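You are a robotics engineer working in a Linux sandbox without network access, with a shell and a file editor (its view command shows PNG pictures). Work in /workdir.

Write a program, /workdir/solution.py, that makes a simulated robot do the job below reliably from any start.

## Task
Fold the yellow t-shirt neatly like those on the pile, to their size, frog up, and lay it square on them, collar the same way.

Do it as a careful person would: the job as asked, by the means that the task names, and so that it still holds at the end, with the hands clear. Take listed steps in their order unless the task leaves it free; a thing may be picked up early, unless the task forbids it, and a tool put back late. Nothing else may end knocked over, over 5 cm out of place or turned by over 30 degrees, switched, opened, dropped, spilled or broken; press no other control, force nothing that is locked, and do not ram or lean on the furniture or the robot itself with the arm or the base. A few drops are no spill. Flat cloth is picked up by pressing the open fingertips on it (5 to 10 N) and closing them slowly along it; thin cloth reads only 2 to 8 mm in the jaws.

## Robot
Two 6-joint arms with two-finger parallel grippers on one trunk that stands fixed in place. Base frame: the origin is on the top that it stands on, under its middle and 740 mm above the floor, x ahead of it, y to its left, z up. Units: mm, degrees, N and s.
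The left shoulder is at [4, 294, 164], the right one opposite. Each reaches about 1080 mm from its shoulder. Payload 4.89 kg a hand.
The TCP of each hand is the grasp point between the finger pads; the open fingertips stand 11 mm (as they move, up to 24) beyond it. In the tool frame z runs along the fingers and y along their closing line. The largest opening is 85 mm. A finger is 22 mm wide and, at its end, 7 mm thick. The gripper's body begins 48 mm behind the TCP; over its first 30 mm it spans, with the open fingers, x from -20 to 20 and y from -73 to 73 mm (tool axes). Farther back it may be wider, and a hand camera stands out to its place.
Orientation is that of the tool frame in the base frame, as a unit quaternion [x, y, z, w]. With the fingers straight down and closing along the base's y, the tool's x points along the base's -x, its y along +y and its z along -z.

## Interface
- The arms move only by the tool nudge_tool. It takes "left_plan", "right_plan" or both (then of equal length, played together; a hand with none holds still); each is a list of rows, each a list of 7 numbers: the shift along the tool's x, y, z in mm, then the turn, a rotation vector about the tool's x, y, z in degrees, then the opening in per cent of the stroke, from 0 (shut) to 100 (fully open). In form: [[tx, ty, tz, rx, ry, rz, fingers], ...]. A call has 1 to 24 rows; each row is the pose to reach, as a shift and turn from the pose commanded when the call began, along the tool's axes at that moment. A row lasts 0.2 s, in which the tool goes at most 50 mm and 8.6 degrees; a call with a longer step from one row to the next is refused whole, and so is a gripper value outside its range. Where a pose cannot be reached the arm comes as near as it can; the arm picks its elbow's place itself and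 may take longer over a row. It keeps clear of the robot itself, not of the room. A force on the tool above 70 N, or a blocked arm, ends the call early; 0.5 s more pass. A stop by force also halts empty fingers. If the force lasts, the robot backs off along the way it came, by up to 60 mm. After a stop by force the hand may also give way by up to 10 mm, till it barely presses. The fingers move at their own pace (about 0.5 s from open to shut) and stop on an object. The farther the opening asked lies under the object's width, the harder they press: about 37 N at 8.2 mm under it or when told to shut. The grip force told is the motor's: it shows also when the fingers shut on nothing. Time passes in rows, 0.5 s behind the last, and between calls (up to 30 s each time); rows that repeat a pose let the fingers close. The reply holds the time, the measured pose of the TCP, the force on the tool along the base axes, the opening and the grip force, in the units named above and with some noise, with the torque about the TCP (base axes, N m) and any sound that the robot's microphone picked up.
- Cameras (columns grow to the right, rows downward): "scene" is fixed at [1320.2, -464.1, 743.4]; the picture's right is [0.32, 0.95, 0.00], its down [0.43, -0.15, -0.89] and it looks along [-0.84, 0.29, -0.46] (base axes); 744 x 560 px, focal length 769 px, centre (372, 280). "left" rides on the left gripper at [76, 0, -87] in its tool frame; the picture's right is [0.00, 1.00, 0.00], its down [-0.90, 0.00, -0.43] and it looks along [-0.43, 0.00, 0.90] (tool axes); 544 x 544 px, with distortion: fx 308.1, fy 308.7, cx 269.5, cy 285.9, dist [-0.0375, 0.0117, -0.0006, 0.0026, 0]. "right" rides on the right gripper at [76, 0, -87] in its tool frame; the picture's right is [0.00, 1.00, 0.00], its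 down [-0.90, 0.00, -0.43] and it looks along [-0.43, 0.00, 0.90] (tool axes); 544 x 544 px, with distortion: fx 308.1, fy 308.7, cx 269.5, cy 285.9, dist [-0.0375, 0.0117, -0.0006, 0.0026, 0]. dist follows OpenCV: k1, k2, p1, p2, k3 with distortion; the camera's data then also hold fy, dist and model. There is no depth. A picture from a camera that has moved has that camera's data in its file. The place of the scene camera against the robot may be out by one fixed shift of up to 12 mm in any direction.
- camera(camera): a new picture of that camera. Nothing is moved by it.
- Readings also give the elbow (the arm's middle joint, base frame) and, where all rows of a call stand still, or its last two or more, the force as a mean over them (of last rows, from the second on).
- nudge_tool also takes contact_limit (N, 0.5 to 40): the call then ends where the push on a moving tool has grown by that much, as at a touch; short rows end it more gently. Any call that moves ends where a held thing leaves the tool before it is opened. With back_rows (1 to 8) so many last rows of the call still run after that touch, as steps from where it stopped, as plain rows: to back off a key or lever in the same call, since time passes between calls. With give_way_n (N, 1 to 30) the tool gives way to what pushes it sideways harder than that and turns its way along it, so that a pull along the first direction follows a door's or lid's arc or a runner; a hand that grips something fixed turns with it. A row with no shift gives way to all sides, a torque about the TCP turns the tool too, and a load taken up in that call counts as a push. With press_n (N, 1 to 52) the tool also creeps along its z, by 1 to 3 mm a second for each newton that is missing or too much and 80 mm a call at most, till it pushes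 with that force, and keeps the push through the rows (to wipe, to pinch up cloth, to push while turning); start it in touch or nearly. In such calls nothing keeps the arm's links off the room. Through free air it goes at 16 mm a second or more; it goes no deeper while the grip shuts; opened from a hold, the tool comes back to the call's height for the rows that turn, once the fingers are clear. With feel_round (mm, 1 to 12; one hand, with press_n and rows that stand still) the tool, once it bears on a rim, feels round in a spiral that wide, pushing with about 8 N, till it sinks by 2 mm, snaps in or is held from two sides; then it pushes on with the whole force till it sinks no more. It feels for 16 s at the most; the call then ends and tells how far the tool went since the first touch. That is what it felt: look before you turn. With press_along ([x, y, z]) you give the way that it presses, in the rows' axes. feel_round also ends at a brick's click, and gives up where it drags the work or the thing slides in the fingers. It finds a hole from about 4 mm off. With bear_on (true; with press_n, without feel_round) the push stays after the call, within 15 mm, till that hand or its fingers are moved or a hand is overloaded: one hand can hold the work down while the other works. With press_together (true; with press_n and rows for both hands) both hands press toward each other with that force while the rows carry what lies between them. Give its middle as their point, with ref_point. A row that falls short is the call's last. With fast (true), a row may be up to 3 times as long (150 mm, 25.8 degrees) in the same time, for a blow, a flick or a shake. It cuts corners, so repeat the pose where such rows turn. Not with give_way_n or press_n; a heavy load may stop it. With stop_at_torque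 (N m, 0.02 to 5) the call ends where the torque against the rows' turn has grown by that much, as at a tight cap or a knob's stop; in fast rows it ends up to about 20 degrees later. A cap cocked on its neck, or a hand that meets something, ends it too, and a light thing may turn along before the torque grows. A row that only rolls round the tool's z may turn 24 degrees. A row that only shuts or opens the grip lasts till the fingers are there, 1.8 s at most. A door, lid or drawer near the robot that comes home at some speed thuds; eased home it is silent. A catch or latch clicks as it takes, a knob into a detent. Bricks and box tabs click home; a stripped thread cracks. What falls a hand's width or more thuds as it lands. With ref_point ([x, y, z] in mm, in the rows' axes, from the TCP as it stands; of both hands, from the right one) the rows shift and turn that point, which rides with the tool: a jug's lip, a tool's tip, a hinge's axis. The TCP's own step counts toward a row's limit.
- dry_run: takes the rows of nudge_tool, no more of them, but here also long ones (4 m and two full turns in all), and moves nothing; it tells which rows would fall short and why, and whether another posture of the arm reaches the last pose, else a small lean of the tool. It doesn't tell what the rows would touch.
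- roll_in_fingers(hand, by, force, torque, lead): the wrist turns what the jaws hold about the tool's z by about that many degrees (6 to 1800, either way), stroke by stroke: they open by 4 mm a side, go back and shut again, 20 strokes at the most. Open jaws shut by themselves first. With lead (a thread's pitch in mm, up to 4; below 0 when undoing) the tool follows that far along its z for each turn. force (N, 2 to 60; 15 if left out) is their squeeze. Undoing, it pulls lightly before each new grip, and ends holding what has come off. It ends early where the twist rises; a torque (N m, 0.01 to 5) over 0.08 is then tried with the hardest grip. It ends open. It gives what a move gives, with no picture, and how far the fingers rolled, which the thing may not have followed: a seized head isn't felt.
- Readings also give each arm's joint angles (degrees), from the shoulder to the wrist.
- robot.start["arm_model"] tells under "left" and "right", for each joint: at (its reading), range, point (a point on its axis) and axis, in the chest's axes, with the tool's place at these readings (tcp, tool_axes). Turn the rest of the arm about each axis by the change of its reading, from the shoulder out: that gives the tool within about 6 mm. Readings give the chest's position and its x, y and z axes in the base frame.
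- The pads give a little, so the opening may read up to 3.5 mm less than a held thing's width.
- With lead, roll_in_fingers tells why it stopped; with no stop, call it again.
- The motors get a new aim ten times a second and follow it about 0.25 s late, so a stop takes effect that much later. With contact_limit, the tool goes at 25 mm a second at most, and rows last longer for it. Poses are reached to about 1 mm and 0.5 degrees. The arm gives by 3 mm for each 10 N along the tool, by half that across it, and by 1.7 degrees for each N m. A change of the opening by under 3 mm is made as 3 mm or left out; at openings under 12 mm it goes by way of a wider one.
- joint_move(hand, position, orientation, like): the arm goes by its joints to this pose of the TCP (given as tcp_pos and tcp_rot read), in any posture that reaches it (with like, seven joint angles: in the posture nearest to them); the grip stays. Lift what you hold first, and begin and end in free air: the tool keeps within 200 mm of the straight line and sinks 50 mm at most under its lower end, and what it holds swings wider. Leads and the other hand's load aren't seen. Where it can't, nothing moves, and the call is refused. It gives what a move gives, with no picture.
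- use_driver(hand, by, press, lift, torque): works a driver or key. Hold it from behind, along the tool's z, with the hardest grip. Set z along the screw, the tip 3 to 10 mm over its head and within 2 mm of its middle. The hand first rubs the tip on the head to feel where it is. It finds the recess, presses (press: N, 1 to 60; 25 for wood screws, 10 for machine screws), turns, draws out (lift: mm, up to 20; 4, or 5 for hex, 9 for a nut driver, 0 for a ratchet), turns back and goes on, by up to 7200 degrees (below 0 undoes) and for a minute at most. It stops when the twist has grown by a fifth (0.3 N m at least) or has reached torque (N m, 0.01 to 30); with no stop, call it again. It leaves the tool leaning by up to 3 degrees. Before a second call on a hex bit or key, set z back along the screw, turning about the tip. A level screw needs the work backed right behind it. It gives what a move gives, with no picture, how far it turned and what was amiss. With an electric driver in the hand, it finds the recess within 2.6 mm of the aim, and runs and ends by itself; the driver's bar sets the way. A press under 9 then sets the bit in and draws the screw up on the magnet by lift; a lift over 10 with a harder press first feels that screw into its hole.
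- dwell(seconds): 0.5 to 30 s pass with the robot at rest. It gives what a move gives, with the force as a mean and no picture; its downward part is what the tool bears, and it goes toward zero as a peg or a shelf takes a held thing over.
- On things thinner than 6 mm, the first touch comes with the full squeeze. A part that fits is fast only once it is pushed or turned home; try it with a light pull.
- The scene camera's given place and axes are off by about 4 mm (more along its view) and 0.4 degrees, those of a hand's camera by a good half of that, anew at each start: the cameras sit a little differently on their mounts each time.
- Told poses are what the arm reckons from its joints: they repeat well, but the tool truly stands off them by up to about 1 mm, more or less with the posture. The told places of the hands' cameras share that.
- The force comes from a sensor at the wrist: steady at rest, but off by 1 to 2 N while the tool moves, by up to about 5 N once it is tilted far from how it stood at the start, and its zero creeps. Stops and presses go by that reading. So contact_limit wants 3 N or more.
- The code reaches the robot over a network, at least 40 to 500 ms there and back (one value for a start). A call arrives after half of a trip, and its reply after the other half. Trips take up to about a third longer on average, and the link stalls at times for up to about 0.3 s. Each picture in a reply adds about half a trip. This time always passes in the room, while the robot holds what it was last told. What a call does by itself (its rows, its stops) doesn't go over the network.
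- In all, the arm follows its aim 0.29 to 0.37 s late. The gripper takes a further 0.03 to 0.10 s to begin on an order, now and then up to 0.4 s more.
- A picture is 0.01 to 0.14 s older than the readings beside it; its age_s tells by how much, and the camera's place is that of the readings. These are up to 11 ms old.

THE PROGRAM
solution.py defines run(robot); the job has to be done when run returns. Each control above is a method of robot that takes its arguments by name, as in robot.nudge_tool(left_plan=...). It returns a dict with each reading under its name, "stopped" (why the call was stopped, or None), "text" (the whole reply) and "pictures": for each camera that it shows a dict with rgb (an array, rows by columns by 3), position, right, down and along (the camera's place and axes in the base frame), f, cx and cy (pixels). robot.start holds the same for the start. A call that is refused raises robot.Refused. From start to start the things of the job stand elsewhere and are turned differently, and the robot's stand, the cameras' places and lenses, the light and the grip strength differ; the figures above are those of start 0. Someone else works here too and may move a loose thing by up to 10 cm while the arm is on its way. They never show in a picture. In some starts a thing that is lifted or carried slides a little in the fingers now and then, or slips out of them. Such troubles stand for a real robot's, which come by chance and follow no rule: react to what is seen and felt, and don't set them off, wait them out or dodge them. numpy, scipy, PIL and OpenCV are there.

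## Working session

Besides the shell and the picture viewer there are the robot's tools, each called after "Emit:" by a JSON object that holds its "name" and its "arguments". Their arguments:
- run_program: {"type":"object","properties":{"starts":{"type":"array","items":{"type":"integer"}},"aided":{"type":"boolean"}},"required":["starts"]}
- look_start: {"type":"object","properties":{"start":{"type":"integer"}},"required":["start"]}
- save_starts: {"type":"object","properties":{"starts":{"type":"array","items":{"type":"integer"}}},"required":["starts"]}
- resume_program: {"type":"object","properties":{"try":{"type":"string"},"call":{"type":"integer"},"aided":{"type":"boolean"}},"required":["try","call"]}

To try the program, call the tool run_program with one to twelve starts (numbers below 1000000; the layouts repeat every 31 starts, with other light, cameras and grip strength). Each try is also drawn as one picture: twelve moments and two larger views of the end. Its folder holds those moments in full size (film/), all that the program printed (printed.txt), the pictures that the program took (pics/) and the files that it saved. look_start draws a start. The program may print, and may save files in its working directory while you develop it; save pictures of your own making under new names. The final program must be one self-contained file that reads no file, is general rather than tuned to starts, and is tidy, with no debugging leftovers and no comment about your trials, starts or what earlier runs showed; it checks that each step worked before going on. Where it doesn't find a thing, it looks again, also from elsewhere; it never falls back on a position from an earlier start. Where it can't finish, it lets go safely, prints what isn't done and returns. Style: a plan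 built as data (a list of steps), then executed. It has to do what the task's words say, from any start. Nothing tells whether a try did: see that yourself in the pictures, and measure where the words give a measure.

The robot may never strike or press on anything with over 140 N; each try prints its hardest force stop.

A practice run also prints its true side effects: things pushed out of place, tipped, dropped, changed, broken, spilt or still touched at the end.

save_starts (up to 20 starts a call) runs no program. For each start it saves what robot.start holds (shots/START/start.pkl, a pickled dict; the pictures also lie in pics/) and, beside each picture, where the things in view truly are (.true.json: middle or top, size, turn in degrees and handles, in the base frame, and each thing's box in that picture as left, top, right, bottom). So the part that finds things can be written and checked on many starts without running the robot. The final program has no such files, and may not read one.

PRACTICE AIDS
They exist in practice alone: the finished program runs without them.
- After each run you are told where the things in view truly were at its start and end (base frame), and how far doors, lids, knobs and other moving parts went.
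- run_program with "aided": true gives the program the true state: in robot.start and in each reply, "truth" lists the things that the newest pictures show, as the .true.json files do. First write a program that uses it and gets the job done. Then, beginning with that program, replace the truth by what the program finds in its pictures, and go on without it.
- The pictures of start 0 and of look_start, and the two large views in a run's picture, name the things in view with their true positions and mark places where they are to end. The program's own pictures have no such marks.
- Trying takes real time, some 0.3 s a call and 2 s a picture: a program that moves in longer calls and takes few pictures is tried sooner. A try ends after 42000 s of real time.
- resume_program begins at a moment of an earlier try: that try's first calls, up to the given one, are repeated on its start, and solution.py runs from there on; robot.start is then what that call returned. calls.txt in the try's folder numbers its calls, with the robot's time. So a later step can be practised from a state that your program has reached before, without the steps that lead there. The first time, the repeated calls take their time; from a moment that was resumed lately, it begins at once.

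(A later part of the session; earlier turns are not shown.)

View /workdir/view/a.png

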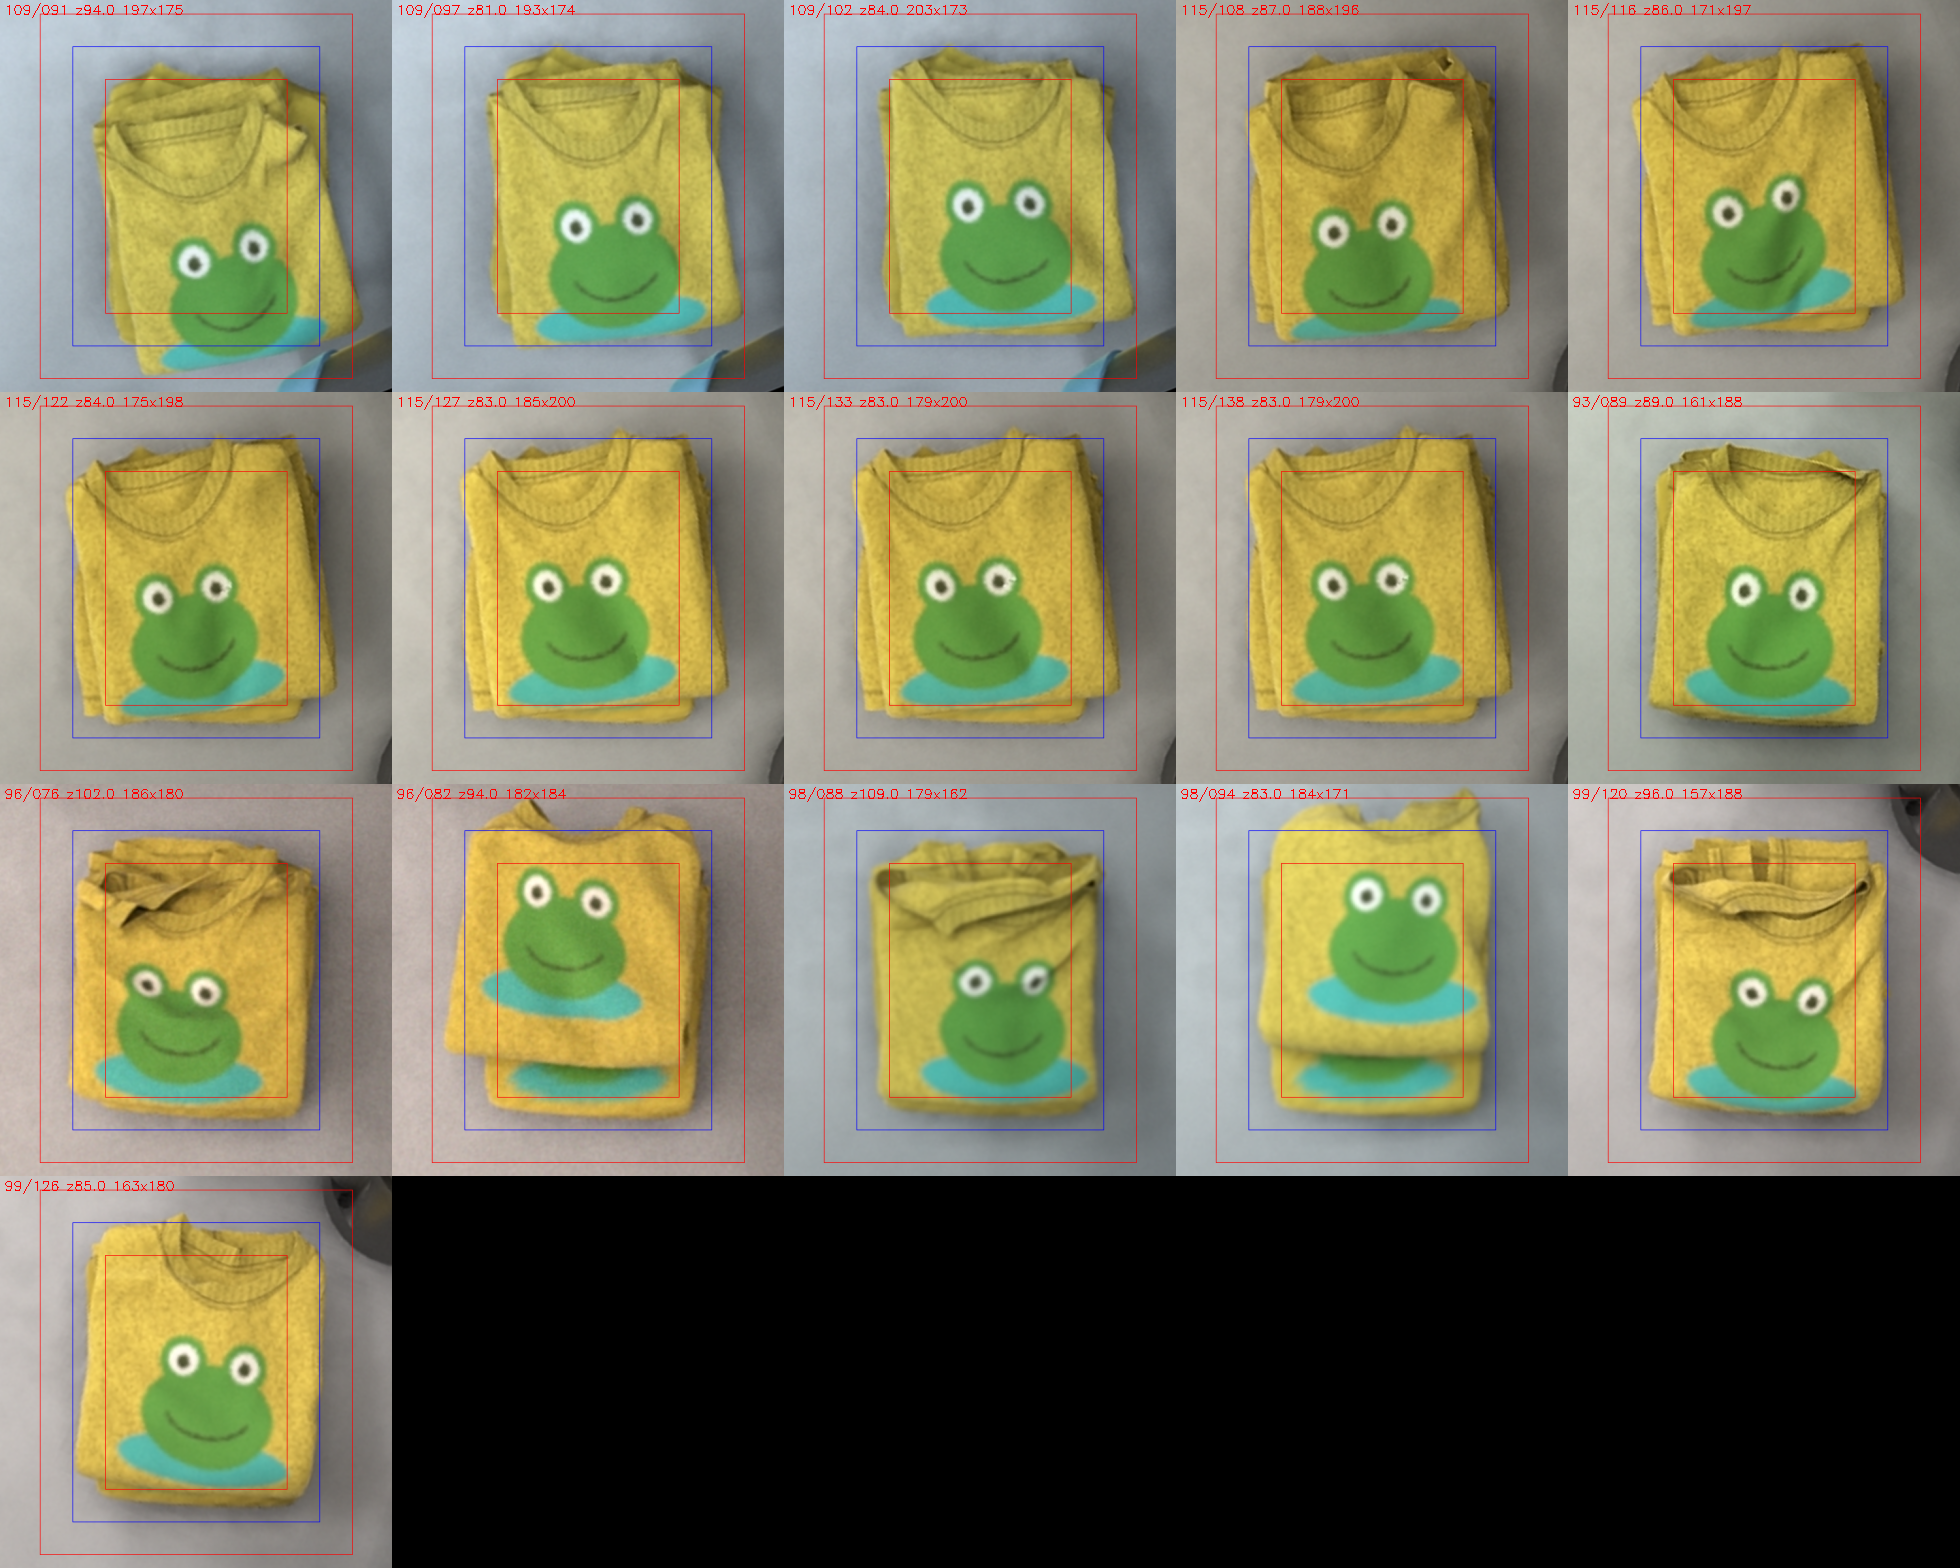

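```bash
cd /workdir && for d in runs/019* runs/018*; do echo -n "$d: "; grep "press_n" $d/log.txt | sed -E 's/.*\(\+([0-9.]+)\) real=([0-9]+).*/\1:\2/' | tr '\n' ' '; echo; done; echo; grep -h "real=" runs/019*/log.txt | grep -v press_n | sed -E 's/.*\(\+([0-9.]+)\) real=([0-9]+) rows=([0-9]+).*/\2 \1 \3/' | sort -n | tail -12 | tr '\n' ';'; grep -B8 REFUSED runs/018_start84/log.txt | cut -c1-150
```

```text
runs/019_start100: 6.7:492 6.6:490 6.6:305 6.6:320 6.6:201 6.6:340 2.9:130 3.0:100 
runs/019_start102: 6.4:422 
runs/019_start103: 6.6:434 
runs/019_start109: 6.6:506 6.6:507 6.6:364 6.5:237 6.6:264 2.0:114 2.0:93 6.5:420 
runs/019_start113: 2.7:181 
runs/019_start115: 2.7:209 2.6:421 6.3:306 6.3:308 6.3:259 6.3:234 6.3:411 6.3:261 3.3:174 3.7:339 
runs/019_start93: 3.0:220 2.2:199 6.8:446 6.8:280 6.8:303 6.8:416 2.8:126 4.1:199 
runs/019_start94: 2.3:165 6.4:557 6.3:333 6.3:372 6.4:252 2.1:92 6.4:297 6.3:219 
runs/019_start95: 2.0:151 
runs/019_start96: 6.4:406 6.2:538 6.3:286 6.3:289 6.2:316 6.3:270 2.9:259 
runs/019_start98: 6.8:457 6.7:512 6.7:377 6.7:269 3.1:128 6.8:350 6.7:349 6.8:389 
runs/019_start99: 6.8:479 6.8:340 6.8:338 6.7:243 6.8:392 6.8:219 6.8:540 2.5:85 6.7:239 3.8:190 
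runs/018_start62: 2.8:211 2.5:205 2.8:155 1.8:71 2.6:103 6.4:263 2.8:127 3.3:189 
runs/018_start63: 2.6:205 6.3:523 6.3:469 6.4:321 6.4:313 6.3:260 6.4:369 6.3:335 2.7:141 
runs/018_start64: 2.1:175 1.7:142 6.4:328 6.3:287 6.3:304 6.3:285 2.5:107 6.3:433 6.3:352 
runs/018_start65: 2.9:236 6.6:512 6.6:502 6.6:264 6.6:394 6.6:301 6.6:453 3.4:241 
runs/018_start69: 2.8:198 2.8:218 6.5:414 6.6:216 3.0:115 6.6:259 6.6:411 6.6:326 6.6:378 2.0:81 6.6:194 2.4:65 3.1:97 
runs/018_start71: 3.3:243 2.5:206 6.8:523 6.7:234 6.7:472 6.7:377 6.7:288 2.4:117 6.7:301 
runs/018_start75: 2.5:190 6.4:519 6.4:340 2.7:126 6.4:309 6.3:316 3.6:230 
runs/018_start78: 6.3:535 1.7:120 6.3:331 6.3:254 6.3:277 6.3:280 6.3:376 1.7:93 6.3:343 
runs/018_start82: 2.5:192 6.4:524 6.3:451 6.4:264 6.4:295 3.0:131 6.4:333 3.2:295 
runs/018_start84: 2.7:230 6.4:444 6.4:306 6.4:309 6.4:404 6.4:320 6.4:267 6.4:306 
runs/018_start88: 6.3:503 2.1:162 6.3:413 6.3:531 1.7:81 2.7:117 6.3:337 1.9:84 6.3:233 
runs/018_start91: 6.5:520 6.5:463 2.7:140 6.4:283 6.4:299 6.5:288 6.5:381 6.5:382 2.7:98 

326 4.5 17;329 4.2 16;334 5.0 18;337 4.5 18;339 4.3 14;340 4.8 17;371 3.8 15;410 5.9 18;413 5.6 18;418 4.5 15;424 4.6 18;465 4.6 17;STEP spread the shirt face down
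body None off inf hem None ends (array([360., -78.]), array([388., 304.])) area 57584.0
MOVE ends
place [430.   0.] 0.0
take 1 room 15 {'right': (array([363.5, -62.4]), 77), 'left': (array([382., 289.]), 75)}
#14 t=30.2 (+6.2) real=55 rows=13  
      left tip [382.1 290.1   7.2] yaw 75 lean [-0.1  0.1] F [0.2, -0.3, 1.8] w 31.6 gf 0.1
      right tip [362.8 -62.8   7.3] yaw 77 lean [ 0.3 -0. ] F [-0.3, 0.0, 0.2] w 32.4 gf 0.0
#15 REFUSED the controller broke the call off; the robot may have moved 598.7855620384216
```

```bash
cd /workdir && for s in 93 96 98 99 109; do echo "== $s"; sed -n '/^halved/,$p' runs/019_start$s/log.txt | grep -v -E "^(STEP|lags|rough|slid|on pile|wall|halved)" | awk '/pic right|pic left/{if(c++%2)next} {print}' | cut -c1-175 | grep -v "w 85" | head -30; done
```

```text
== 93
packet -25.551760969875907 206.82585055623738 -2.893089021640641 156.87761152611327 56.0
take 1 room 10 {'left': (array([579.8,  48.9]), -91), 'right': (array([570.2, -82.9]), 89)}
#58 t=191.0 (+7.6) real=32 rows=15  
      left tip [580.1  48.8  10.8] yaw -91 lean [6.2 5. ] F [-0.1, 0.4, 0.1] w 56.0 gf 0.3
      right tip [570.7 -83.1  11.4] yaw 89 lean [ 6.1 -5.1] F [1.0, 0.1, 0.2] w 55.2 gf 0.0
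#59 t=195.1 (+4.1) real=199 rows=4 {'press_n': 10.0} 
      left tip [579.2  47.2   7.3] yaw -91 lean [6.2 5.4] F [-2.3, 0.0, 11.9] w 9.2 gf 35.0
      right tip [570.7 -81.3   7.6] yaw 89 lean [ 6.  -5.4] F [-0.1, 1.1, 10.9] w 8.0 gf 31.8
#60 t=200.1 (+5.0) real=215 rows=18  
      left tip [405.  252.2 240.4] yaw -72 lean [ 0.  -0.2] F [-0.3, -0.8, -0.7] w 8.0 gf 31.2
      right tip [438.7 124.8 243.3] yaw 108 lean [-0.1 -8.7] F [0.6, -0.2, -1.6] w 7.6 gf 28.8
#61 t=204.7 (+4.6) real=465 rows=17  
      left tip [292.5 360.3 146.1] yaw -56 lean [ 0.1 -9. ] F [0.7, -0.5, -0.1] w 7.6 gf 30.1
      right tip [360.6 248.  147.5] yaw 124 lean [ 8.6 -9. ] F [0.5, 1.1, -0.1] w 7.6 gf 29.0
#62 t=209.3 (+4.6) real=277 rows=17  
      left tip [166.3 275.  129.2] yaw -56 lean [17.8 -9. ] F [1.8, -0.7, -1.2] w 33.6 gf 0.0
      right tip [233.6 163.3 128.5] yaw 124 lean [ -0.  -17.9] F [0.7, -0.1, -1.0] w 34.4 gf 0.0
#63 t=214.3 (+5.0) real=16 rows=18  
      left tip [375.  288.  398.3] yaw -0 lean [12.1  0.1] F [0.2, 0.0, -0.6] w 84.8 gf 0.0
#64 pic left {"centre": [308.0, 293.0, 57.0], "corners": [[179.0, 304.0, 57.0], [268.0, 170.0, 46.0], [428.0, 268.0, 59.0], [338.0, 413.0, 57.0]], "top_z": 89.0, "own_corners"
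#66 t=217.3 (+3.0) real=5 rows=1  
      left tip [373.5 287.8 398.3] yaw -0 lean [12.1  0.1] F [0.5, -0.4, -0.6] w 84.8 gf 0.2
#67 pic left {"centre": [308.0, 293.0, 57.0], "corners": [[179.0, 304.0, 57.0], [268.0, 170.0, 46.0], [428.0, 268.0, 59.0], [338.0, 413.0, 57.0]], "top_z": 89.0, "own_corners"
== 96
packet -18.783575924734937 212.75422365298456 -0.07479756784026392 148.53779957771954 56.0
take 1 room 7 {'left': (array([566. ,  46.4]), -88), 'right': (array([569.6, -85.6]), 92)}
#50 t=145.4 (+6.3) real=66 rows=15  
      left tip [566.4  45.6  10.5] yaw -88 lean [5.9 5.1] F [1.1, -0.5, 1.2] w 55.5 gf 0.0
      right tip [569.5 -85.6  10.1] yaw 92 lean [ 6.1 -4.9] F [-0.3, 0.1, -0.3] w 55.2 gf 0.2
#51 t=148.3 (+2.9) real=259 rows=4 {'press_n': 10.0} 
      left tip [566.   43.6   5.5] yaw -88 lean [5.7 5.7] F [-0.5, 0.8, 10.7] w 8.1 gf 30.3
      right tip [568.9 -84.6   9. ] yaw 92 lean [ 6.2 -5.3] F [-2.3, 1.0, 11.8] w 9.3 gf 38.7
#52 t=152.5 (+4.2) real=329 rows=16  
      left tip [460.2 184.8 234.3] yaw -99 lean [0.  0.2] F [0.4, -1.4, 0.6] w 7.5 gf 29.1
      right tip [440.2  53.4 235.1] yaw 81 lean [-0.  -8.9] F [0.2, 0.9, -1.2] w 8.4 gf 36.3
#53 t=156.4 (+3.9) real=287 rows=16  
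      left tip [382.3 354.3 125.5] yaw -109 lean [-0.1 -0.1] F [0.8, -1.1, 0.4] w 7.5 gf 29.5
      right tip [338.1 229.4 129. ] yaw 70 lean [-0.1 -8.8] F [0.4, 1.5, -1.3] w 8.4 gf 36.1
#54 t=160.2 (+3.8) real=220 rows=16  
      left tip [257.8 399.3 133.7] yaw -110 lean [ 8.9 -9. ] F [-1.3, -0.6, -0.6] w 33.9 gf 0.2
      right tip [213.1 274.3 147.5] yaw 70 lean [ 54.1 -18.2] F [-0.5, -0.6, -1.7] w 34.5 gf 0.1
#55 t=164.2 (+4.0) real=23 rows=15  
#56 pic left {"centre": [344.0, 293.0, 56.0], "corners": [[223.0, 252.0, 52.0], [393.0, 177.0, 44.0], [463.0, 343.0, 56.0], [290.0, 403.0, 59.0]], "top_z": 102.0, "own_corners
take 1 room 8 {'right': (array([307.9, 244.9]), 70), 'left': (array([349.4, 361.8]), -110)}
#58 t=169.7 (+5.5) real=37 rows=17  
      left tip [350.  362.5  57.7] yaw -109 lean [-0.1  0.1] F [-0.1, 0.3, 1.3] w 0.0 gf 32.3
      right tip [307.9 245.5  60.4] yaw 71 lean [-8.8 -9. ] F [0.4, 1.4, -0.2] w 0.0 gf 29.6
#59 t=173.4 (+3.7) real=149 rows=15  
      left tip [259.2 393.2 131. ] yaw -109 lean [ 8.9 -8.8] F [-0.2, -0.7, -1.3] w 0.0 gf 31.6
      right tip [218.6 277.1 133.4] yaw 70 lean [ 26.9 -18.1] F [-0.5, 0.2, -1.7] w 0.0 gf 30.3
#60 t=177.2 (+3.8) real=12 rows=15  
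#61 pic left {"centre": [314.0, 300.0, 56.0], "corners": [[199.0, 262.0, 40.0], [360.0, 178.0, 61.0], [427.0, 349.0, 64.0], [255.0, 414.0, 42.0]], "top_z": 94.0, "own_corners"
#63 t=178.3 (+1.1) real=2 rows=1  
#64 pic left {"centre": [314.0, 300.0, 56.0], "corners": [[199.0, 262.0, 40.0], [360.0, 178.0, 61.0], [427.0, 349.0, 64.0], [255.0, 414.0, 42.0]], "top_z": 94.0, "own_corners"
== 98
packet -31.181225298232327 209.44366239117727 -4.450942500994145 155.6248876894096 66.0
take 1 room 11 {'left': (array([533.7, -39.1]), -95), 'right': (array([ 511. , -169.6]), 85)}
#57 t=197.1 (+8.0) real=33 rows=15  
      left tip [533.4 -39.7   9.9] yaw -95 lean [ 5.9 -0.5] F [-0.4, 0.0, 0.2] w 67.2 gf 0.1
#58 t=203.9 (+6.8) real=389 rows=4 {'press_n': 10.0} 
      left tip [533.2 -40.1   6.5] yaw -95 lean [ 6.2 -0.3] F [-1.8, -0.6, 10.2] w 8.0 gf 27.0
#59 t=208.4 (+4.5) real=418 rows=15  
      left tip [445.3 121.4 238.9] yaw -95 lean [-0.1 -0.1] F [-0.3, -0.5, -0.6] w 7.1 gf 23.3
#60 t=212.6 (+4.2) real=279 rows=15  
      left tip [459.9 333.4 180.4] yaw -96 lean [-0.4 -0.2] F [-0.2, 0.2, 0.1] w 7.1 gf 23.7
#61 t=216.8 (+4.2) real=218 rows=15  
      left tip [271.2 351.9 136.4] yaw -96 lean [ 0.1 -0.1] F [-0.1, 0.2, -0.1] w 50.3 gf 0.0
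      right tip [248.  224.9 143.7] yaw 84 lean [ 8.9 -9.1] F [0.6, 0.0, -0.4] w 50.0 gf 0.0
#62 t=220.5 (+3.7) real=41 rows=13  
#63 pic left {"centre": [375.0, 280.0, 59.0], "corners": [[281.0, 199.0, 55.0], [460.0, 193.0, 56.0], [476.0, 354.0, 51.0], [292.0, 367.0, 85.0]], "top_z": 109.0, "own_corners
take 1 room 13 {'right': (array([349.2, 217.1]), 84), 'left': (array([361.1, 340.6]), -96)}
#65 t=227.5 (+7.0) real=36 rows=16  
      left tip [360.5 340.5  58.9] yaw -96 lean [-0.2  0.1] F [0.0, 0.2, 0.9] w 0.0 gf 32.7
      right tip [350.1 217.9  60.2] yaw 84 lean [-0.3 -9.1] F [0.4, 0.3, -0.5] w 0.0 gf 29.7
#66 t=231.1 (+3.6) real=145 rows=12  
      left tip [266.7 349.6 129. ] yaw -96 lean [-0. -9.] F [0.4, 0.7, -0.5] w 0.0 gf 32.9
      right tip [254.6 226.  131.5] yaw 84 lean [ -0.  -18.2] F [-0.2, 0.5, -0.7] w 0.0 gf 30.0
#67 t=235.1 (+4.0) real=21 rows=14  
      left tip [441.2 277.2 398.2] yaw -0 lean [11.7 -0. ] F [-0.5, 0.8, 0.2] w 84.8 gf 0.1
#68 pic left {"centre": [338.0, 283.0, 57.0], "corners": [[232.0, 228.0, 21.0], [411.0, 185.0, 54.0], [438.0, 354.0, 59.0], [223.0, 365.0, 29.0]], "top_z": 83.0, "own_corners"
#70 t=238.0 (+2.9) real=4 rows=1  
      left tip [440.8 277.5 398.1] yaw -0 lean [11.7 -0. ] F [-0.4, 0.5, -0.3] w 84.8 gf 0.0
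#71 pic left {"centre": [338.0, 283.0, 57.0], "corners": [[232.0, 228.0, 21.0], [411.0, 185.0, 54.0], [438.0, 354.0, 59.0], [223.0, 365.0, 29.0]], "top_z": 83.0, "own_corners"
== 99
packet -30.702770857710412 203.39516191511598 -3.6238465203484296 159.0979327728264 56.0
take 1 room 6 {'left': (array([558.3,  71.4]), -87), 'right': (array([558.3, -60.9]), 93)}
#84 t=286.7 (+7.7) real=28 rows=15  
      left tip [558.   71.    9.9] yaw -87 lean [5.7 5.2] F [0.5, -0.2, 0.3] w 56.4 gf 0.2
      right tip [558.7 -60.4  10.2] yaw 93 lean [ 6.4 -4.4] F [0.2, -1.2, 0.9] w 56.4 gf 0.0
#85 t=290.5 (+3.8) real=190 rows=4 {'press_n': 10.0} 
      left tip [557.8  69.8   6.4] yaw -87 lean [5.7 5.5] F [-2.1, -2.0, 12.1] w 8.4 gf 34.4
      right tip [558.5 -58.7   6.9] yaw 93 lean [ 6.2 -4.9] F [0.5, -0.4, 10.7] w 8.0 gf 34.3
#86 t=295.9 (+5.4) real=277 rows=16  
      left tip [405.5 212.3 242.4] yaw -79 lean [ 0.  -0.2] F [1.0, -1.1, 0.2] w 7.6 gf 30.7
      right tip [421.8  81.  245.1] yaw 101 lean [ 0.1 -9. ] F [0.1, -0.6, 0.8] w 7.6 gf 33.0
#87 t=300.1 (+4.2) real=187 rows=15  
      left tip [333.5 406.4 185.2] yaw -69 lean [-3.3 -9.1] F [0.8, -0.9, 0.7] w 7.6 gf 30.6
      right tip [373.3 281.2 187.4] yaw 111 lean [ -0.2 -18. ] F [0.7, -1.1, 0.6] w 7.6 gf 32.5
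#88 t=305.0 (+4.9) real=188 rows=15  
      left tip [154.7 337.3 151.1] yaw -69 lean [ 27. -27.] F [1.8, -0.8, 1.1] w 50.0 gf 0.2
      right tip [193.9 213.2 149.4] yaw 111 lean [ -0.1 -36.1] F [1.1, -2.9, 1.1] w 50.4 gf 0.1
#89 t=309.6 (+4.6) real=21 rows=17  
      left tip [352.2 315.8 398.4] yaw 0 lean [12.2  0. ] F [0.7, -1.3, -0.7] w 83.2 gf 0.1
#90 pic left {"centre": [286.0, 323.0, 57.0], "corners": [[153.0, 345.0, 52.0], [222.0, 204.0, 52.0], [399.0, 267.0, 53.0], [342.0, 430.0, 52.0]], "top_z": 96.0, "own_corners"
take 1 room 10 {'right': (array([290.4, 253. ]), 111), 'left': (array([264.7, 376. ]), -69)}
#92 t=316.9 (+7.3) real=39 rows=18  
      left tip [264.6 376.1  59.9] yaw -69 lean [ 8.9 -0.2] F [0.5, -0.4, 0.9] w 0.0 gf 29.4
      right tip [291.1 254.   60.4] yaw 111 lean [-0.1 -9. ] F [1.0, -0.9, 1.0] w 0.0 gf 30.0
#93 t=321.3 (+4.4) real=131 rows=16  
      left tip [155.8 334.3 136.4] yaw -69 lean [ 26.9 -27. ] F [2.1, -1.1, 0.8] w 0.0 gf 29.5
      right tip [200.1 218.4 135.5] yaw 111 lean [ -9.1 -35.9] F [1.1, -2.9, 1.8] w 0.0 gf 30.1
#94 t=325.9 (+4.6) real=18 rows=17  
#95 pic left {"centre": [281.0, 320.0, 56.0], "corners": [[153.0, 347.0, 50.0], [223.0, 200.0, 41.0], [393.0, 260.0, 48.0], [340.0, 427.0, 58.0]], "top_z": 85.0, "own_corners"
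#97 t=328.7 (+2.8) real=5 rows=1  
== 109
packet -21.960470766774666 204.49136854727396 -1.2716321726360178 150.4518393140486 56.0
take 1 room -1 {'right': (array([293.2, -47.1]), 92), 'left': (array([277.7,  84.6]), -88)}
#59 t=188.4 (+8.2) real=68 rows=16  
      left tip [277.2  85.4   9.2] yaw -88 lean [-5.8 -0.3] F [1.0, 0.3, 0.6] w 55.9 gf 0.0
      right tip [294.4 -48.6   9. ] yaw 91 lean [-5.8 -4.9] F [-0.2, -0.2, 0.2] w 55.7 gf 0.1
#60 t=194.9 (+6.5) real=420 rows=4 {'press_n': 10.0} 
      left tip [279.6  84.1   6.6] yaw -88 lean [-6.7  0. ] F [1.1, 0.8, 10.2] w 8.4 gf 32.8
      right tip [297.1 -47.1   5.5] yaw 91 lean [-6.4 -5.3] F [0.6, 0.2, 10.4] w 7.7 gf 15.8
#61 t=199.7 (+4.8) real=186 rows=18  
      left tip [249.3 -11.4 236.2] yaw -100 lean [ 0.2 -0.3] F [0.9, -0.2, -0.3] w 7.9 gf 30.3
      right tip [ 237.4 -140.8  240.4] yaw 80 lean [17.8 -8.8] F [-0.7, 0.9, 0.1] w 7.2 gf 14.3
#62 t=204.4 (+4.7) real=229 rows=18  
      left tip [ 165.8 -136.7  155.2] yaw -112 lean [0.  8.8] F [0.6, -0.6, -0.2] w 7.9 gf 30.3
      right tip [ 127.7 -261.2  162.2] yaw 68 lean [40.8 15.7] F [-0.6, 1.8, 1.9] w 7.2 gf 14.1
#63 t=209.0 (+4.6) real=424 rows=18  
      left tip [ 316.7 -196.8  130.4] yaw -112 lean [0.1 8.7] F [0.8, -0.4, -0.2] w 34.1 gf 0.0
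      right tip [ 277.8 -322.7  131.2] yaw 68 lean [9.  0.4] F [-0.8, 0.3, 0.6] w 34.1 gf 0.0
#64 t=213.2 (+4.2) real=15 rows=16  
#65 pic right {"centre": [179.0, -219.0, 57.0], "corners": [[296.0, -159.0, 44.0], [102.0, -122.0, 54.0], [77.0, -295.0, 48.0], [276.0, -300.0, 54.0]], "top_z": 94.0, "own_cor
take 1 room 13 {'left': (array([ 232.2, -166.7]), -112), 'right': (array([ 214.8, -293.3]), 68)}
#67 t=219.8 (+6.6) real=43 rows=18  
      left tip [ 233.2 -166.6   51.5] yaw -112 lean [ 0.1 -0.1] F [-0.6, -0.1, 2.0] w 0.0 gf 26.6
      right tip [ 214.3 -294.    55.3] yaw 68 lean [18.2  0.2] F [-0.8, 0.1, 1.7] w 0.0 gf 26.7
#68 t=222.2 (+2.4) real=130 rows=7  
      left tip [ 271.3 -182.4  121.9] yaw -112 lean [ 0.1 -0.1] F [0.6, 0.2, 0.0] w 0.0 gf 26.3
      right tip [ 236.5 -302.1  124.6] yaw 68 lean [17.7 -8.8] F [-0.7, 0.8, 0.2] w 0.0 gf 26.7
#69 t=226.4 (+4.2) real=13 rows=16  
#70 pic right {"centre": [196.0, -221.0, 57.0], "corners": [[316.0, -168.0, 53.0], [130.0, -118.0, 60.0], [87.0, -287.0, 54.0], [285.0, -311.0, 49.0]], "top_z": 81.0, "own_cor
take 1 room 16 {'right': (array([ 263. , -179.1]), 68)}
#72 t=231.6 (+5.2) real=25 rows=12  
```

```bash
cd /workdir; ls; ls dev; wc -l dev/*.py; cat mk.sh dev/mk.sh 2>/dev/null
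```

```text
dev
mk.sh
montage.py
pics
runs
shots
solution.py
start0
view
body.py
core.py
crop.py
devwrap.py
dry.npz
dry.py
dry2.py
dry3.py
dry4.py
dry5.py
e1.py
e2.py
e3.py
e4.py
e5.py
e6.py
ends.py
fake.py
handle.py
job.py
job8.py
keys.py
kin.py
laid.py
ld.py
lib0.py
main.py
masks.py
onpile.py
plan.py
r1.py
r2.py
r3.py
rx.py
seq.py
show.py
smoke.py
steps.py
t.py
vis0.py
vision.py
why.py
zoom.py
    21 dev/body.py
   365 dev/core.py
    12 dev/crop.py
    26 dev/devwrap.py
    25 dev/dry.py
    35 dev/dry2.py
    34 dev/dry3.py
    24 dev/dry4.py
    20 dev/dry5.py
    15 dev/e1.py
    32 dev/e2.py
    42 dev/e3.py
    28 dev/e4.py
    49 dev/e5.py
    14 dev/e6.py
    21 dev/ends.py
    36 dev/fake.py
   113 dev/handle.py
   442 dev/job.py
   275 dev/job8.py
     1 dev/keys.py
    19 dev/kin.py
    17 dev/laid.py
     9 dev/ld.py
    65 dev/lib0.py
    17 dev/main.py
    25 dev/masks.py
    19 dev/onpile.py
    63 dev/plan.py
    33 dev/r1.py
    29 dev/r2.py
     7 dev/r3.py
    33 dev/rx.py
    44 dev/seq.py
    21 dev/show.py
    14 dev/smoke.py
    20 dev/steps.py
    66 dev/t.py
    15 dev/vis0.py
   265 dev/vision.py
    12 dev/why.py
     9 dev/zoom.py
  2432 total
#!/bin/bash
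cd /workdir/dev; cat "$@" > ../solution.py
```

```bash
cd /workdir/dev; cat core.py
```

```text
import itertools
import re
from dataclasses import dataclass, replace
from functools import partial
from typing import Callable

import cv2
import numpy as np
from scipy import ndimage, optimize
from scipy.spatial.transform import Rotation

HANDS = ("left", "right")
SIDE = {"left": 1.0, "right": -1.0}
DOWN = np.diag([-1.0, 1.0, -1.0])
UP = np.array([0.0, 0.0, 1.0])
TIP = 24.0            # shut fingertips beyond the TCP
STROKE = 85.0
FINGER = 7.0          # a fingertip's thickness
OPENING = 32.0        # a pinch starts from this opening
WALL = 550.0          # the hands stay over their own table, and so do the elbows where a wall stands
LOW = 310.0           # what stands on a table ahead may be this high
MOST_LEAN = 64.0
ROW_MM, ROW_DEG, CALL_ROWS = 48.0, 8.0, 18


class Setback(Exception):
    """A move did not go as planned."""


# ---------------------------------------------------------------- geometry

def unit(v):
    v = np.asarray(v, float)
    return v / max(np.linalg.norm(v), 1e-9)


def heading(v):
    return float(np.degrees(np.arctan2(v[1], v[0])))


def direction(angle):
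    return np.array([np.cos(np.radians(angle)), np.sin(np.radians(angle))])


def across(v):
    return np.array([-v[1], v[0]])


def wrap(angle, period=360.0):
    return (angle + period / 2) % period - period / 2


def at(xy, z):
    return np.array([xy[0], xy[1], z], float)


def tool_axes(yaw, lean):
    """Tool frames for yaws and leans (degrees that the wrist leans along x and y)."""
    lean = np.atleast_2d(lean)
    tilt = Rotation.from_rotvec(np.c_[-lean[:, 1], lean[:, 0], np.zeros(len(lean))], degrees=True)
    return (tilt * Rotation.from_rotvec(np.multiply.outer(yaw, UP), degrees=True)).as_matrix() @ DOWN


def tcp_offset(axes, opening):
    """From the place between the fingertips, at the height of their lowest corner, to the TCP."""
    dip = 11 * np.abs(axes[..., 2, 0]) + (opening / 2 + FINGER) * np.abs(axes[..., 2, 1])
    return np.multiply.outer(dip, UP) - TIP * axes[..., 2]


def yaw_and_lean(axes):
    back = -axes[:, 2]
    lean = unit(back[:2]) * np.degrees(np.arccos(np.clip(back[2], -1, 1)))
    level = DOWN @ tool_axes(0.0, lean)[0].T @ axes
    return heading(-level[:2, 0]), lean


# ---------------------------------------------------------------- arm model

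TOOL_BALLS = np.array([[0, 0, -185, 48], [0, 0, -130, 52], [0, 0, -75, 40], [0, 42, -50, 24],
                       [0, -42, -50, 24], [82, 0, -110, 30], [-38, 0, -85, 24], [0, 0, -260, 50]], float)
RADII = np.r_[92, 88, 58, 62, 72, 76, 66, 50, 52, 60, 56, 48, TOOL_BALLS[:, 3], 16, 16]
ELBOW, WRIST = 6, 9
MAST = np.array([[25, 0, 65, 47]] + [[-0.24 * z + 12, 0, z, 22] for z in range(130, 900, 50)], float)


@dataclass
class Space:
    """How far each elbow may go to its side, and how far ahead the arms may go low down."""
    side: dict
    front: float = 2000.0


def gaps(a, radii_a, b, radii_b):
    """Least gap between two sets of balls, for each pose of the first."""
    apart = np.linalg.norm(a[:, :, None] - b, axis=-1)
    return (apart - radii_a[:, None] - radii_b).min(axis=(1, 2))


def arm_balls(hand, tip, yaw, lean, opening, space):
    """Balls that cover the arm in these tool poses, and its room (mm) to each of its limits."""
    s = SIDE[hand]
    base = np.array([60.0, 420.0 * s, 164.0])
    axes = tool_axes(yaw, lean)
    z = axes[:, :, 2]
    tcp = tip - TIP * z
    hub = tcp - 242 * z - base
    radius = np.hypot(hub[:, 0], hub[:, 1])
    turn = np.arctan2(hub[:, 1], hub[:, 0]) + s * np.arcsin(134 / np.maximum(radius, 135))
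    out = np.c_[np.cos(turn), np.sin(turn), np.zeros(len(turn))]
    inward = -s * np.cross(UP, out)
    link = -s * np.cross(z, inward)
    link /= np.linalg.norm(link, axis=1, keepdims=True)
    wrist = hub - 100 * link
    far, high = (wrist * out).sum(1), wrist[:, 2]
    span = np.hypot(far, high)
    bend = np.arccos(np.clip((span ** 2 - 425 ** 2 - 392 ** 2) / (2 * 425 * 392), -1, 1))
    rise = np.arctan2(far, high) - np.arctan2(392 * np.sin(bend), 425 + 392 * np.cos(bend))
    roll = np.degrees(np.arctan2((np.cross(link, -axes[:, :, 0]) * z).sum(1), -(link * axes[:, :, 0]).sum(1)))
    upright_roll = np.degrees(turn) - yaw
    roll = upright_roll + wrap(roll - upright_roll)
    upper = 425 * (np.sin(rise)[:, None] * out + np.cos(rise)[:, None] * UP)
    elbow = upper + 7 * inward
    knuckle = wrist - 127 * inward
    links = [0 * upper - 100 * UP] + [138 * inward + upper * t for t in np.linspace(0, 1, 5)]
    links += [elbow + (knuckle - elbow) * t for t in np.linspace(0, 1, 4)] + [wrist, hub]
    tool = np.r_[TOOL_BALLS[:, :3], [[0, sign * (opening / 2 + FINGER), 0] for sign in (1, -1)]]
    balls = np.concatenate([np.stack(links, 1) + base, tcp[:, None] + tool @ axes.transpose(0, 2, 1)], 1)
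    wide = np.abs(balls[:, :, 1])
    to_wall = space.side[hand] - np.maximum(wide[:, ELBOW] + 18 + np.abs(out[:, :2]) @ [34, 62], wide[:, WRIST] + 72)
    room = np.stack([
        805 - span, span - 168, radius - 178, 3 * (168 - np.abs(roll)),
        np.maximum(space.front - balls[:, :, 0] - RADII, balls[:, :, 2] - RADII - LOW).min(1),
        np.minimum(to_wall, 2 * to_wall),
        (WALL - wide[:, WRIST + 1:] - RADII[WRIST + 1:]).min(1),
        (balls[:, WRIST:-2, 2] - RADII[WRIST:-2]).min(1) + 10,
        gaps(balls[:, 1:], RADII[1:], MAST[:, :3], MAST[:, 3]) - 5,
        gaps(balls[:, WRIST + 1:], RADII[WRIST + 1:], balls[:, None, :4], RADII[:4]) - 8], 1)
    return balls, room


def crowding(room, comfort=12.0):
    return (np.maximum(comfort - room, 0) ** 2).sum(-1)


# ---------------------------------------------------------------- motion

@dataclass
class Way:
    """A waypoint of one hand: fingertip place, yaw, opening (mm), lean, and how far the lean may differ."""
    tip: np.ndarray
    yaw: float
    opening: float
    lean: tuple = (0.0, 0.0)
    slack: float = MOST_LEAN
    level: bool = False       # keep both fingertips at one height
    speed: float = ROW_MM

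    def vector(self):
        return np.r_[self.tip, self.yaw, self.opening, self.lean]

    def leans(self):
        if self.level:
            return self.lean + np.arange(-(self.slack // 5), self.slack // 5 + 1)[:, None] * 5 * direction(self.yaw)
        steps = np.arange(-(self.slack // 9), self.slack // 9 + 1) * 9
        grid = np.stack(np.meshgrid(steps, steps), -1).reshape(-1, 2)
        grid = self.lean + grid[np.hypot(*grid.T) <= self.slack]
        return grid[np.hypot(*grid.T) <= MOST_LEAN]


def refine(paths, fineness=1):
    """Cuts the hands' paths into short parts; returns the nodes and where the given waypoints lie among them."""
    nodes = {hand: [path[0]] for hand, path in paths.items()}
    marks = [0]
    for k in range(1, len(paths["left"])):
        steps = [np.abs(path[k].vector() - path[k - 1].vector()) for path in paths.values()]
        parts = fineness * (1 + int(max(max(np.linalg.norm(step[:3]) / 90, step[3] / 28) for step in steps)))
        for hand, path in paths.items():
            a, b = path[k - 1], path[k]
            for t in np.arange(1, parts) / parts:
                v = a.vector() + t * (b.vector() - a.vector())
                free = MOST_LEAN if v[2] > 110 and max(a.slack, b.slack) > 0 else max(a.slack, b.slack)
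                nodes[hand].append(Way(v[:3], v[3], v[4], v[5:], free, speed=b.speed))
            nodes[hand].append(b)
        marks.append(marks[-1] + parts)
    return nodes, marks


def gap_between(balls, others):
    return gaps(balls[:, 1:], RADII[1:], others[..., 1:, :], RADII[1:]) - 8


def room_along(poses, space):
    """For each of a run of poses of both hands, the arms' room to each of their limits."""
    (left, left_room), (right, right_room) = (
        arm_balls(hand, poses[hand][:, :3], poses[hand][:, 3], poses[hand][:, 5:], poses[hand][-1, 4], space) for hand in HANDS)
    return np.c_[left_room, right_room, gap_between(left, right[:, None])]


def choose_leans(nodes, space, largest_step=180.0):
    """Leans the tools along their paths so that both arms keep clear; returns the poses and how awkward they are."""
    options = {}
    for hand, ways in nodes.items():
        options[hand] = []
        for way in ways:
            leans = way.leans()
            balls, room = arm_balls(hand, way.tip, way.yaw, leans, way.opening, space)
            options[hand].append((leans, balls, crowding(room) + 0.05 * ((leans - way.lean) ** 2).sum(1)))
    chosen, costs = {}, {}
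    for hand, other in (HANDS, HANDS[::-1]) * 2:
        total, links = np.zeros(1), []
        for k, (leans, balls, cost) in enumerate(options[hand]):
            if other in chosen:
                cost = cost + crowding(gap_between(balls, options[other][k][1][chosen[other][k]])[:, None])
            change = np.linalg.norm(options[hand][max(k - 1, 0)][0][:, None] - leans, axis=-1)
            step = total[:, None] + 0.1 * change ** 2 + 100 * np.maximum(change - largest_step, 0) ** 2
            links.append(step.argmin(0))
            total = step.min(0) + cost
        picks, costs[hand] = [int(total.argmin())], total.min()
        for link in links[:0:-1]:
            picks.append(int(link[picks[-1]]))
        chosen[hand] = picks[::-1]
    poses = {hand: np.array([replace(way, lean=option[0][i]).vector()
                             for way, option, i in zip(nodes[hand], options[hand], chosen[hand])]) for hand in HANDS}
    return poses, sum(costs.values())


class Arms:
    """Moves both hands through waypoints given in the base frame."""

    def __init__(self, robot):
        self.robot = robot
        self.reading = robot.start
        self.space = Space(dict.fromkeys(HANDS, WALL))
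        self.pose = {}
        for hand in HANDS:
            self.pose[hand] = Way(np.zeros(3), 0.0, 0.0 if self.reading[hand + "_finger_force"] > 5 else self.width(hand))
            self.follow(hand, True)

    def width(self, hand):
        return float(self.reading[hand + "_gripper_width"])

    def force(self, hand):
        return np.array(self.reading[hand + "_force"])

    def holds(self, hand):
        return self.width(hand) > 1.45

    def follow(self, hand, turned):
        """Brings the commanded pose, which the rows count from, in line with the reading."""
        way = self.pose[hand]
        axes = Rotation.from_quat(self.reading[hand + "_tcp_rot"]).as_matrix()
        yaw, lean = yaw_and_lean(axes)
        if turned or max(abs(wrap(yaw - way.yaw)), *np.abs(lean - way.lean)) > 2:
            way = replace(way, yaw=way.yaw + wrap(yaw - way.yaw), lean=lean)
        axes = tool_axes(way.yaw, way.lean)[0]
        push = -self.force(hand) @ axes[:, 2]
        tcp = np.array(self.reading[hand + "_tcp_pos"]) + axes[:, 2] * (0.3 * push if push > 3 else 0)
        self.pose[hand] = replace(way, tip=tcp - tcp_offset(axes, way.opening))

    def here(self, hand):
        return replace(self.pose[hand], slack=0.0, level=False, speed=ROW_MM)

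    def plan(self, paths, upto=None, fineness=1):
        """Rows (pose vectors) for each hand up to a waypoint, the arms' least room, and how awkward the paths are."""
        count = len(next(iter(paths.values())))
        full = {hand: [self.here(hand)] + list(paths.get(hand, [self.here(hand)] * count)) for hand in HANDS}
        nodes, marks = refine(full, fineness)
        poses, cost = choose_leans(nodes, self.space, 180.0 if fineness == 1 else 14.0)
        effort = np.zeros(marks[-1])
        for hand in paths:
            change = np.diff(poses[hand], axis=0)
            twist = (across(poses[hand][1:, 5:].T) * change[:, 5:].T).sum(0) / 110
            turn = np.hypot(np.abs(change[:, 3]) + np.abs(twist), np.hypot(*change[:, 5:].T))
            shift = np.linalg.norm(change[:, :3], axis=1) + 0.8 * np.hypot(*change[:, 5:].T)
            effort = np.maximum.reduce([effort, turn / (ROW_DEG - 0.5), np.abs(change[:, 4]) / 40,
                                        shift / [way.speed for way in nodes[hand][1:]]])
        clock = np.r_[0, np.cumsum(effort + 1e-3)]
        times = np.concatenate([[0]] + [np.linspace(clock[a], clock[b], int(clock[b] - clock[a]) + 2)[1:]
                                        for a, b in zip(marks, marks[1:][:upto])])
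        rows = {hand: np.stack([np.interp(times, clock, column) for column in poses[hand].T], 1) for hand in HANDS}
        room = room_along(rows, self.space)
        # a tight start does not count as long as it gets no tighter
        room = np.where(room > room[0] - 3, np.maximum(room, 5), room).min()
        plan = {hand: rows[hand][1:] for hand in paths}, room, cost / fineness + 10 * len(times) + 10 * min(room, 0) ** 2
        if room < -6 and fineness == 1:
            return max(plan, self.plan(paths, upto, 3), key=lambda option: option[1])
        return plan

    def relative(self, hand, poses):
        """Pose vectors as rows that count from the hand's commanded pose."""
        way = self.pose[hand]
        start = tool_axes(way.yaw, way.lean)[0]
        axes = tool_axes(poses[:, 3], poses[:, 5:])
        shifts = (poses[:, :3] + tcp_offset(axes, poses[:, 4]) - way.tip - tcp_offset(start, way.opening)) @ start
        turns = Rotation.from_matrix(start.T @ axes).as_rotvec(degrees=True)
        return np.c_[shifts, turns, np.clip(poses[:, 4] / STROKE * 100, 0, 100)].round(3)

    def call(self, rows, **options):
        """Plays rows in one call; returns why it was stopped, if it was, and how many of the rows were played."""
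        plans = {hand: self.relative(hand, poses) for hand, poses in rows.items()}
        leads = int(max(max(np.linalg.norm(plan[0, :3]) / 49.5, np.linalg.norm(plan[0, 3:6]) / 8.5) for plan in plans.values()))
        shares = np.c_[np.outer(np.arange(1, leads + 1) / (leads + 1), np.ones(6)), np.ones(leads)]
        played = len(next(iter(rows.values())))
        try:
            self.reading = self.robot.nudge_tool(
                **{hand + "_plan": np.r_[shares * plan[0], plan].tolist() for hand, plan in plans.items()}, **options)
            stopped = self.reading["stopped"]
        except self.robot.Refused as refusal:
            self.reading = self.robot.dwell(seconds=0.5)
            stopped = str(refusal)
        short = re.search(r"out of reach.*?row (\d+)", self.reading["text"])
        if short:
            played = int(np.clip(int(short[1]) - leads, 1, played))
        for hand, poses in rows.items():
            v = poses[played - 1]
            shut = stopped and self.width(hand) < 15
            self.pose[hand] = Way(v[:3], v[3], 0.0 if shut else v[4], v[5:])
            self.follow(hand, bool(stopped or short))
            if not stopped and not options and np.linalg.norm(self.pose[hand].tip - v[:3]) > 40:
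                stopped = "the %s hand fell short" % hand
        return stopped, played

    def send(self, rows, **options):
        """Plays rows, going on past those that the arms only come near to; returns why they were stopped, if they were."""
        left, stopped = np.arange(len(next(iter(rows.values())))), None
        while len(left) and not stopped:
            part = np.array_split(left, -(-len(left) // CALL_ROWS))[0]
            stopped, played = self.call({hand: poses[part] for hand, poses in rows.items()}, **options)
            left = left[played:]
        return stopped

    def pinch(self, hands, force):
        """Presses the open fingers on the cloth and shuts them in place."""
        rows = {}
        for hand in hands:
            way = self.pose[hand]
            axes = tool_axes(way.yaw, way.lean)[0]
            shut = replace(way, tip=way.tip + tcp_offset(axes, way.opening) - tcp_offset(axes, 0.0), opening=0.0)
            rows[hand] = np.array([way.vector()] * 3 + [shut.vector()])
        self.send(rows, press_n=force)

    def play(self, plan, **options):
        rows, room, _ = plan
        if room < -15:
            raise Setback("the arms have no room for a move")
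        stopped = self.send(rows, **options)
        if stopped and not ("contact_limit" in options and "as was asked" in stopped):
            raise Setback(stopped)

    def move(self, paths, upto=None, **options):
        self.play(self.plan(paths, upto), **options)

    def travel(self, paths):
        """Takes the empty hands to their paths and along them, one after the other where that gives more room."""
        plans = [self.plan(paths)]
        if plans[0][1] < 5:
            for first, second in (HANDS, HANDS[::-1]):
                waiting = replace(self.here(second), slack=45.0 if self.pose[second].tip[2] > 60 else 0.0)
                plans.append(self.plan({first: paths[first][:1] + paths[first], second: [waiting] + paths[second]}))
            home = {hand: [Way(np.array([430.0, 290 * SIDE[hand], 300.0]), 0.0, self.pose[hand].opening)] for hand in HANDS}
            plans.append(self.plan({hand: home[hand] + paths[hand] for hand in HANDS}))
        self.play(min(plans, key=lambda plan: plan[2]))

    def picture(self, camera):
        return self.robot.camera(camera=camera)["pictures"][camera]
```

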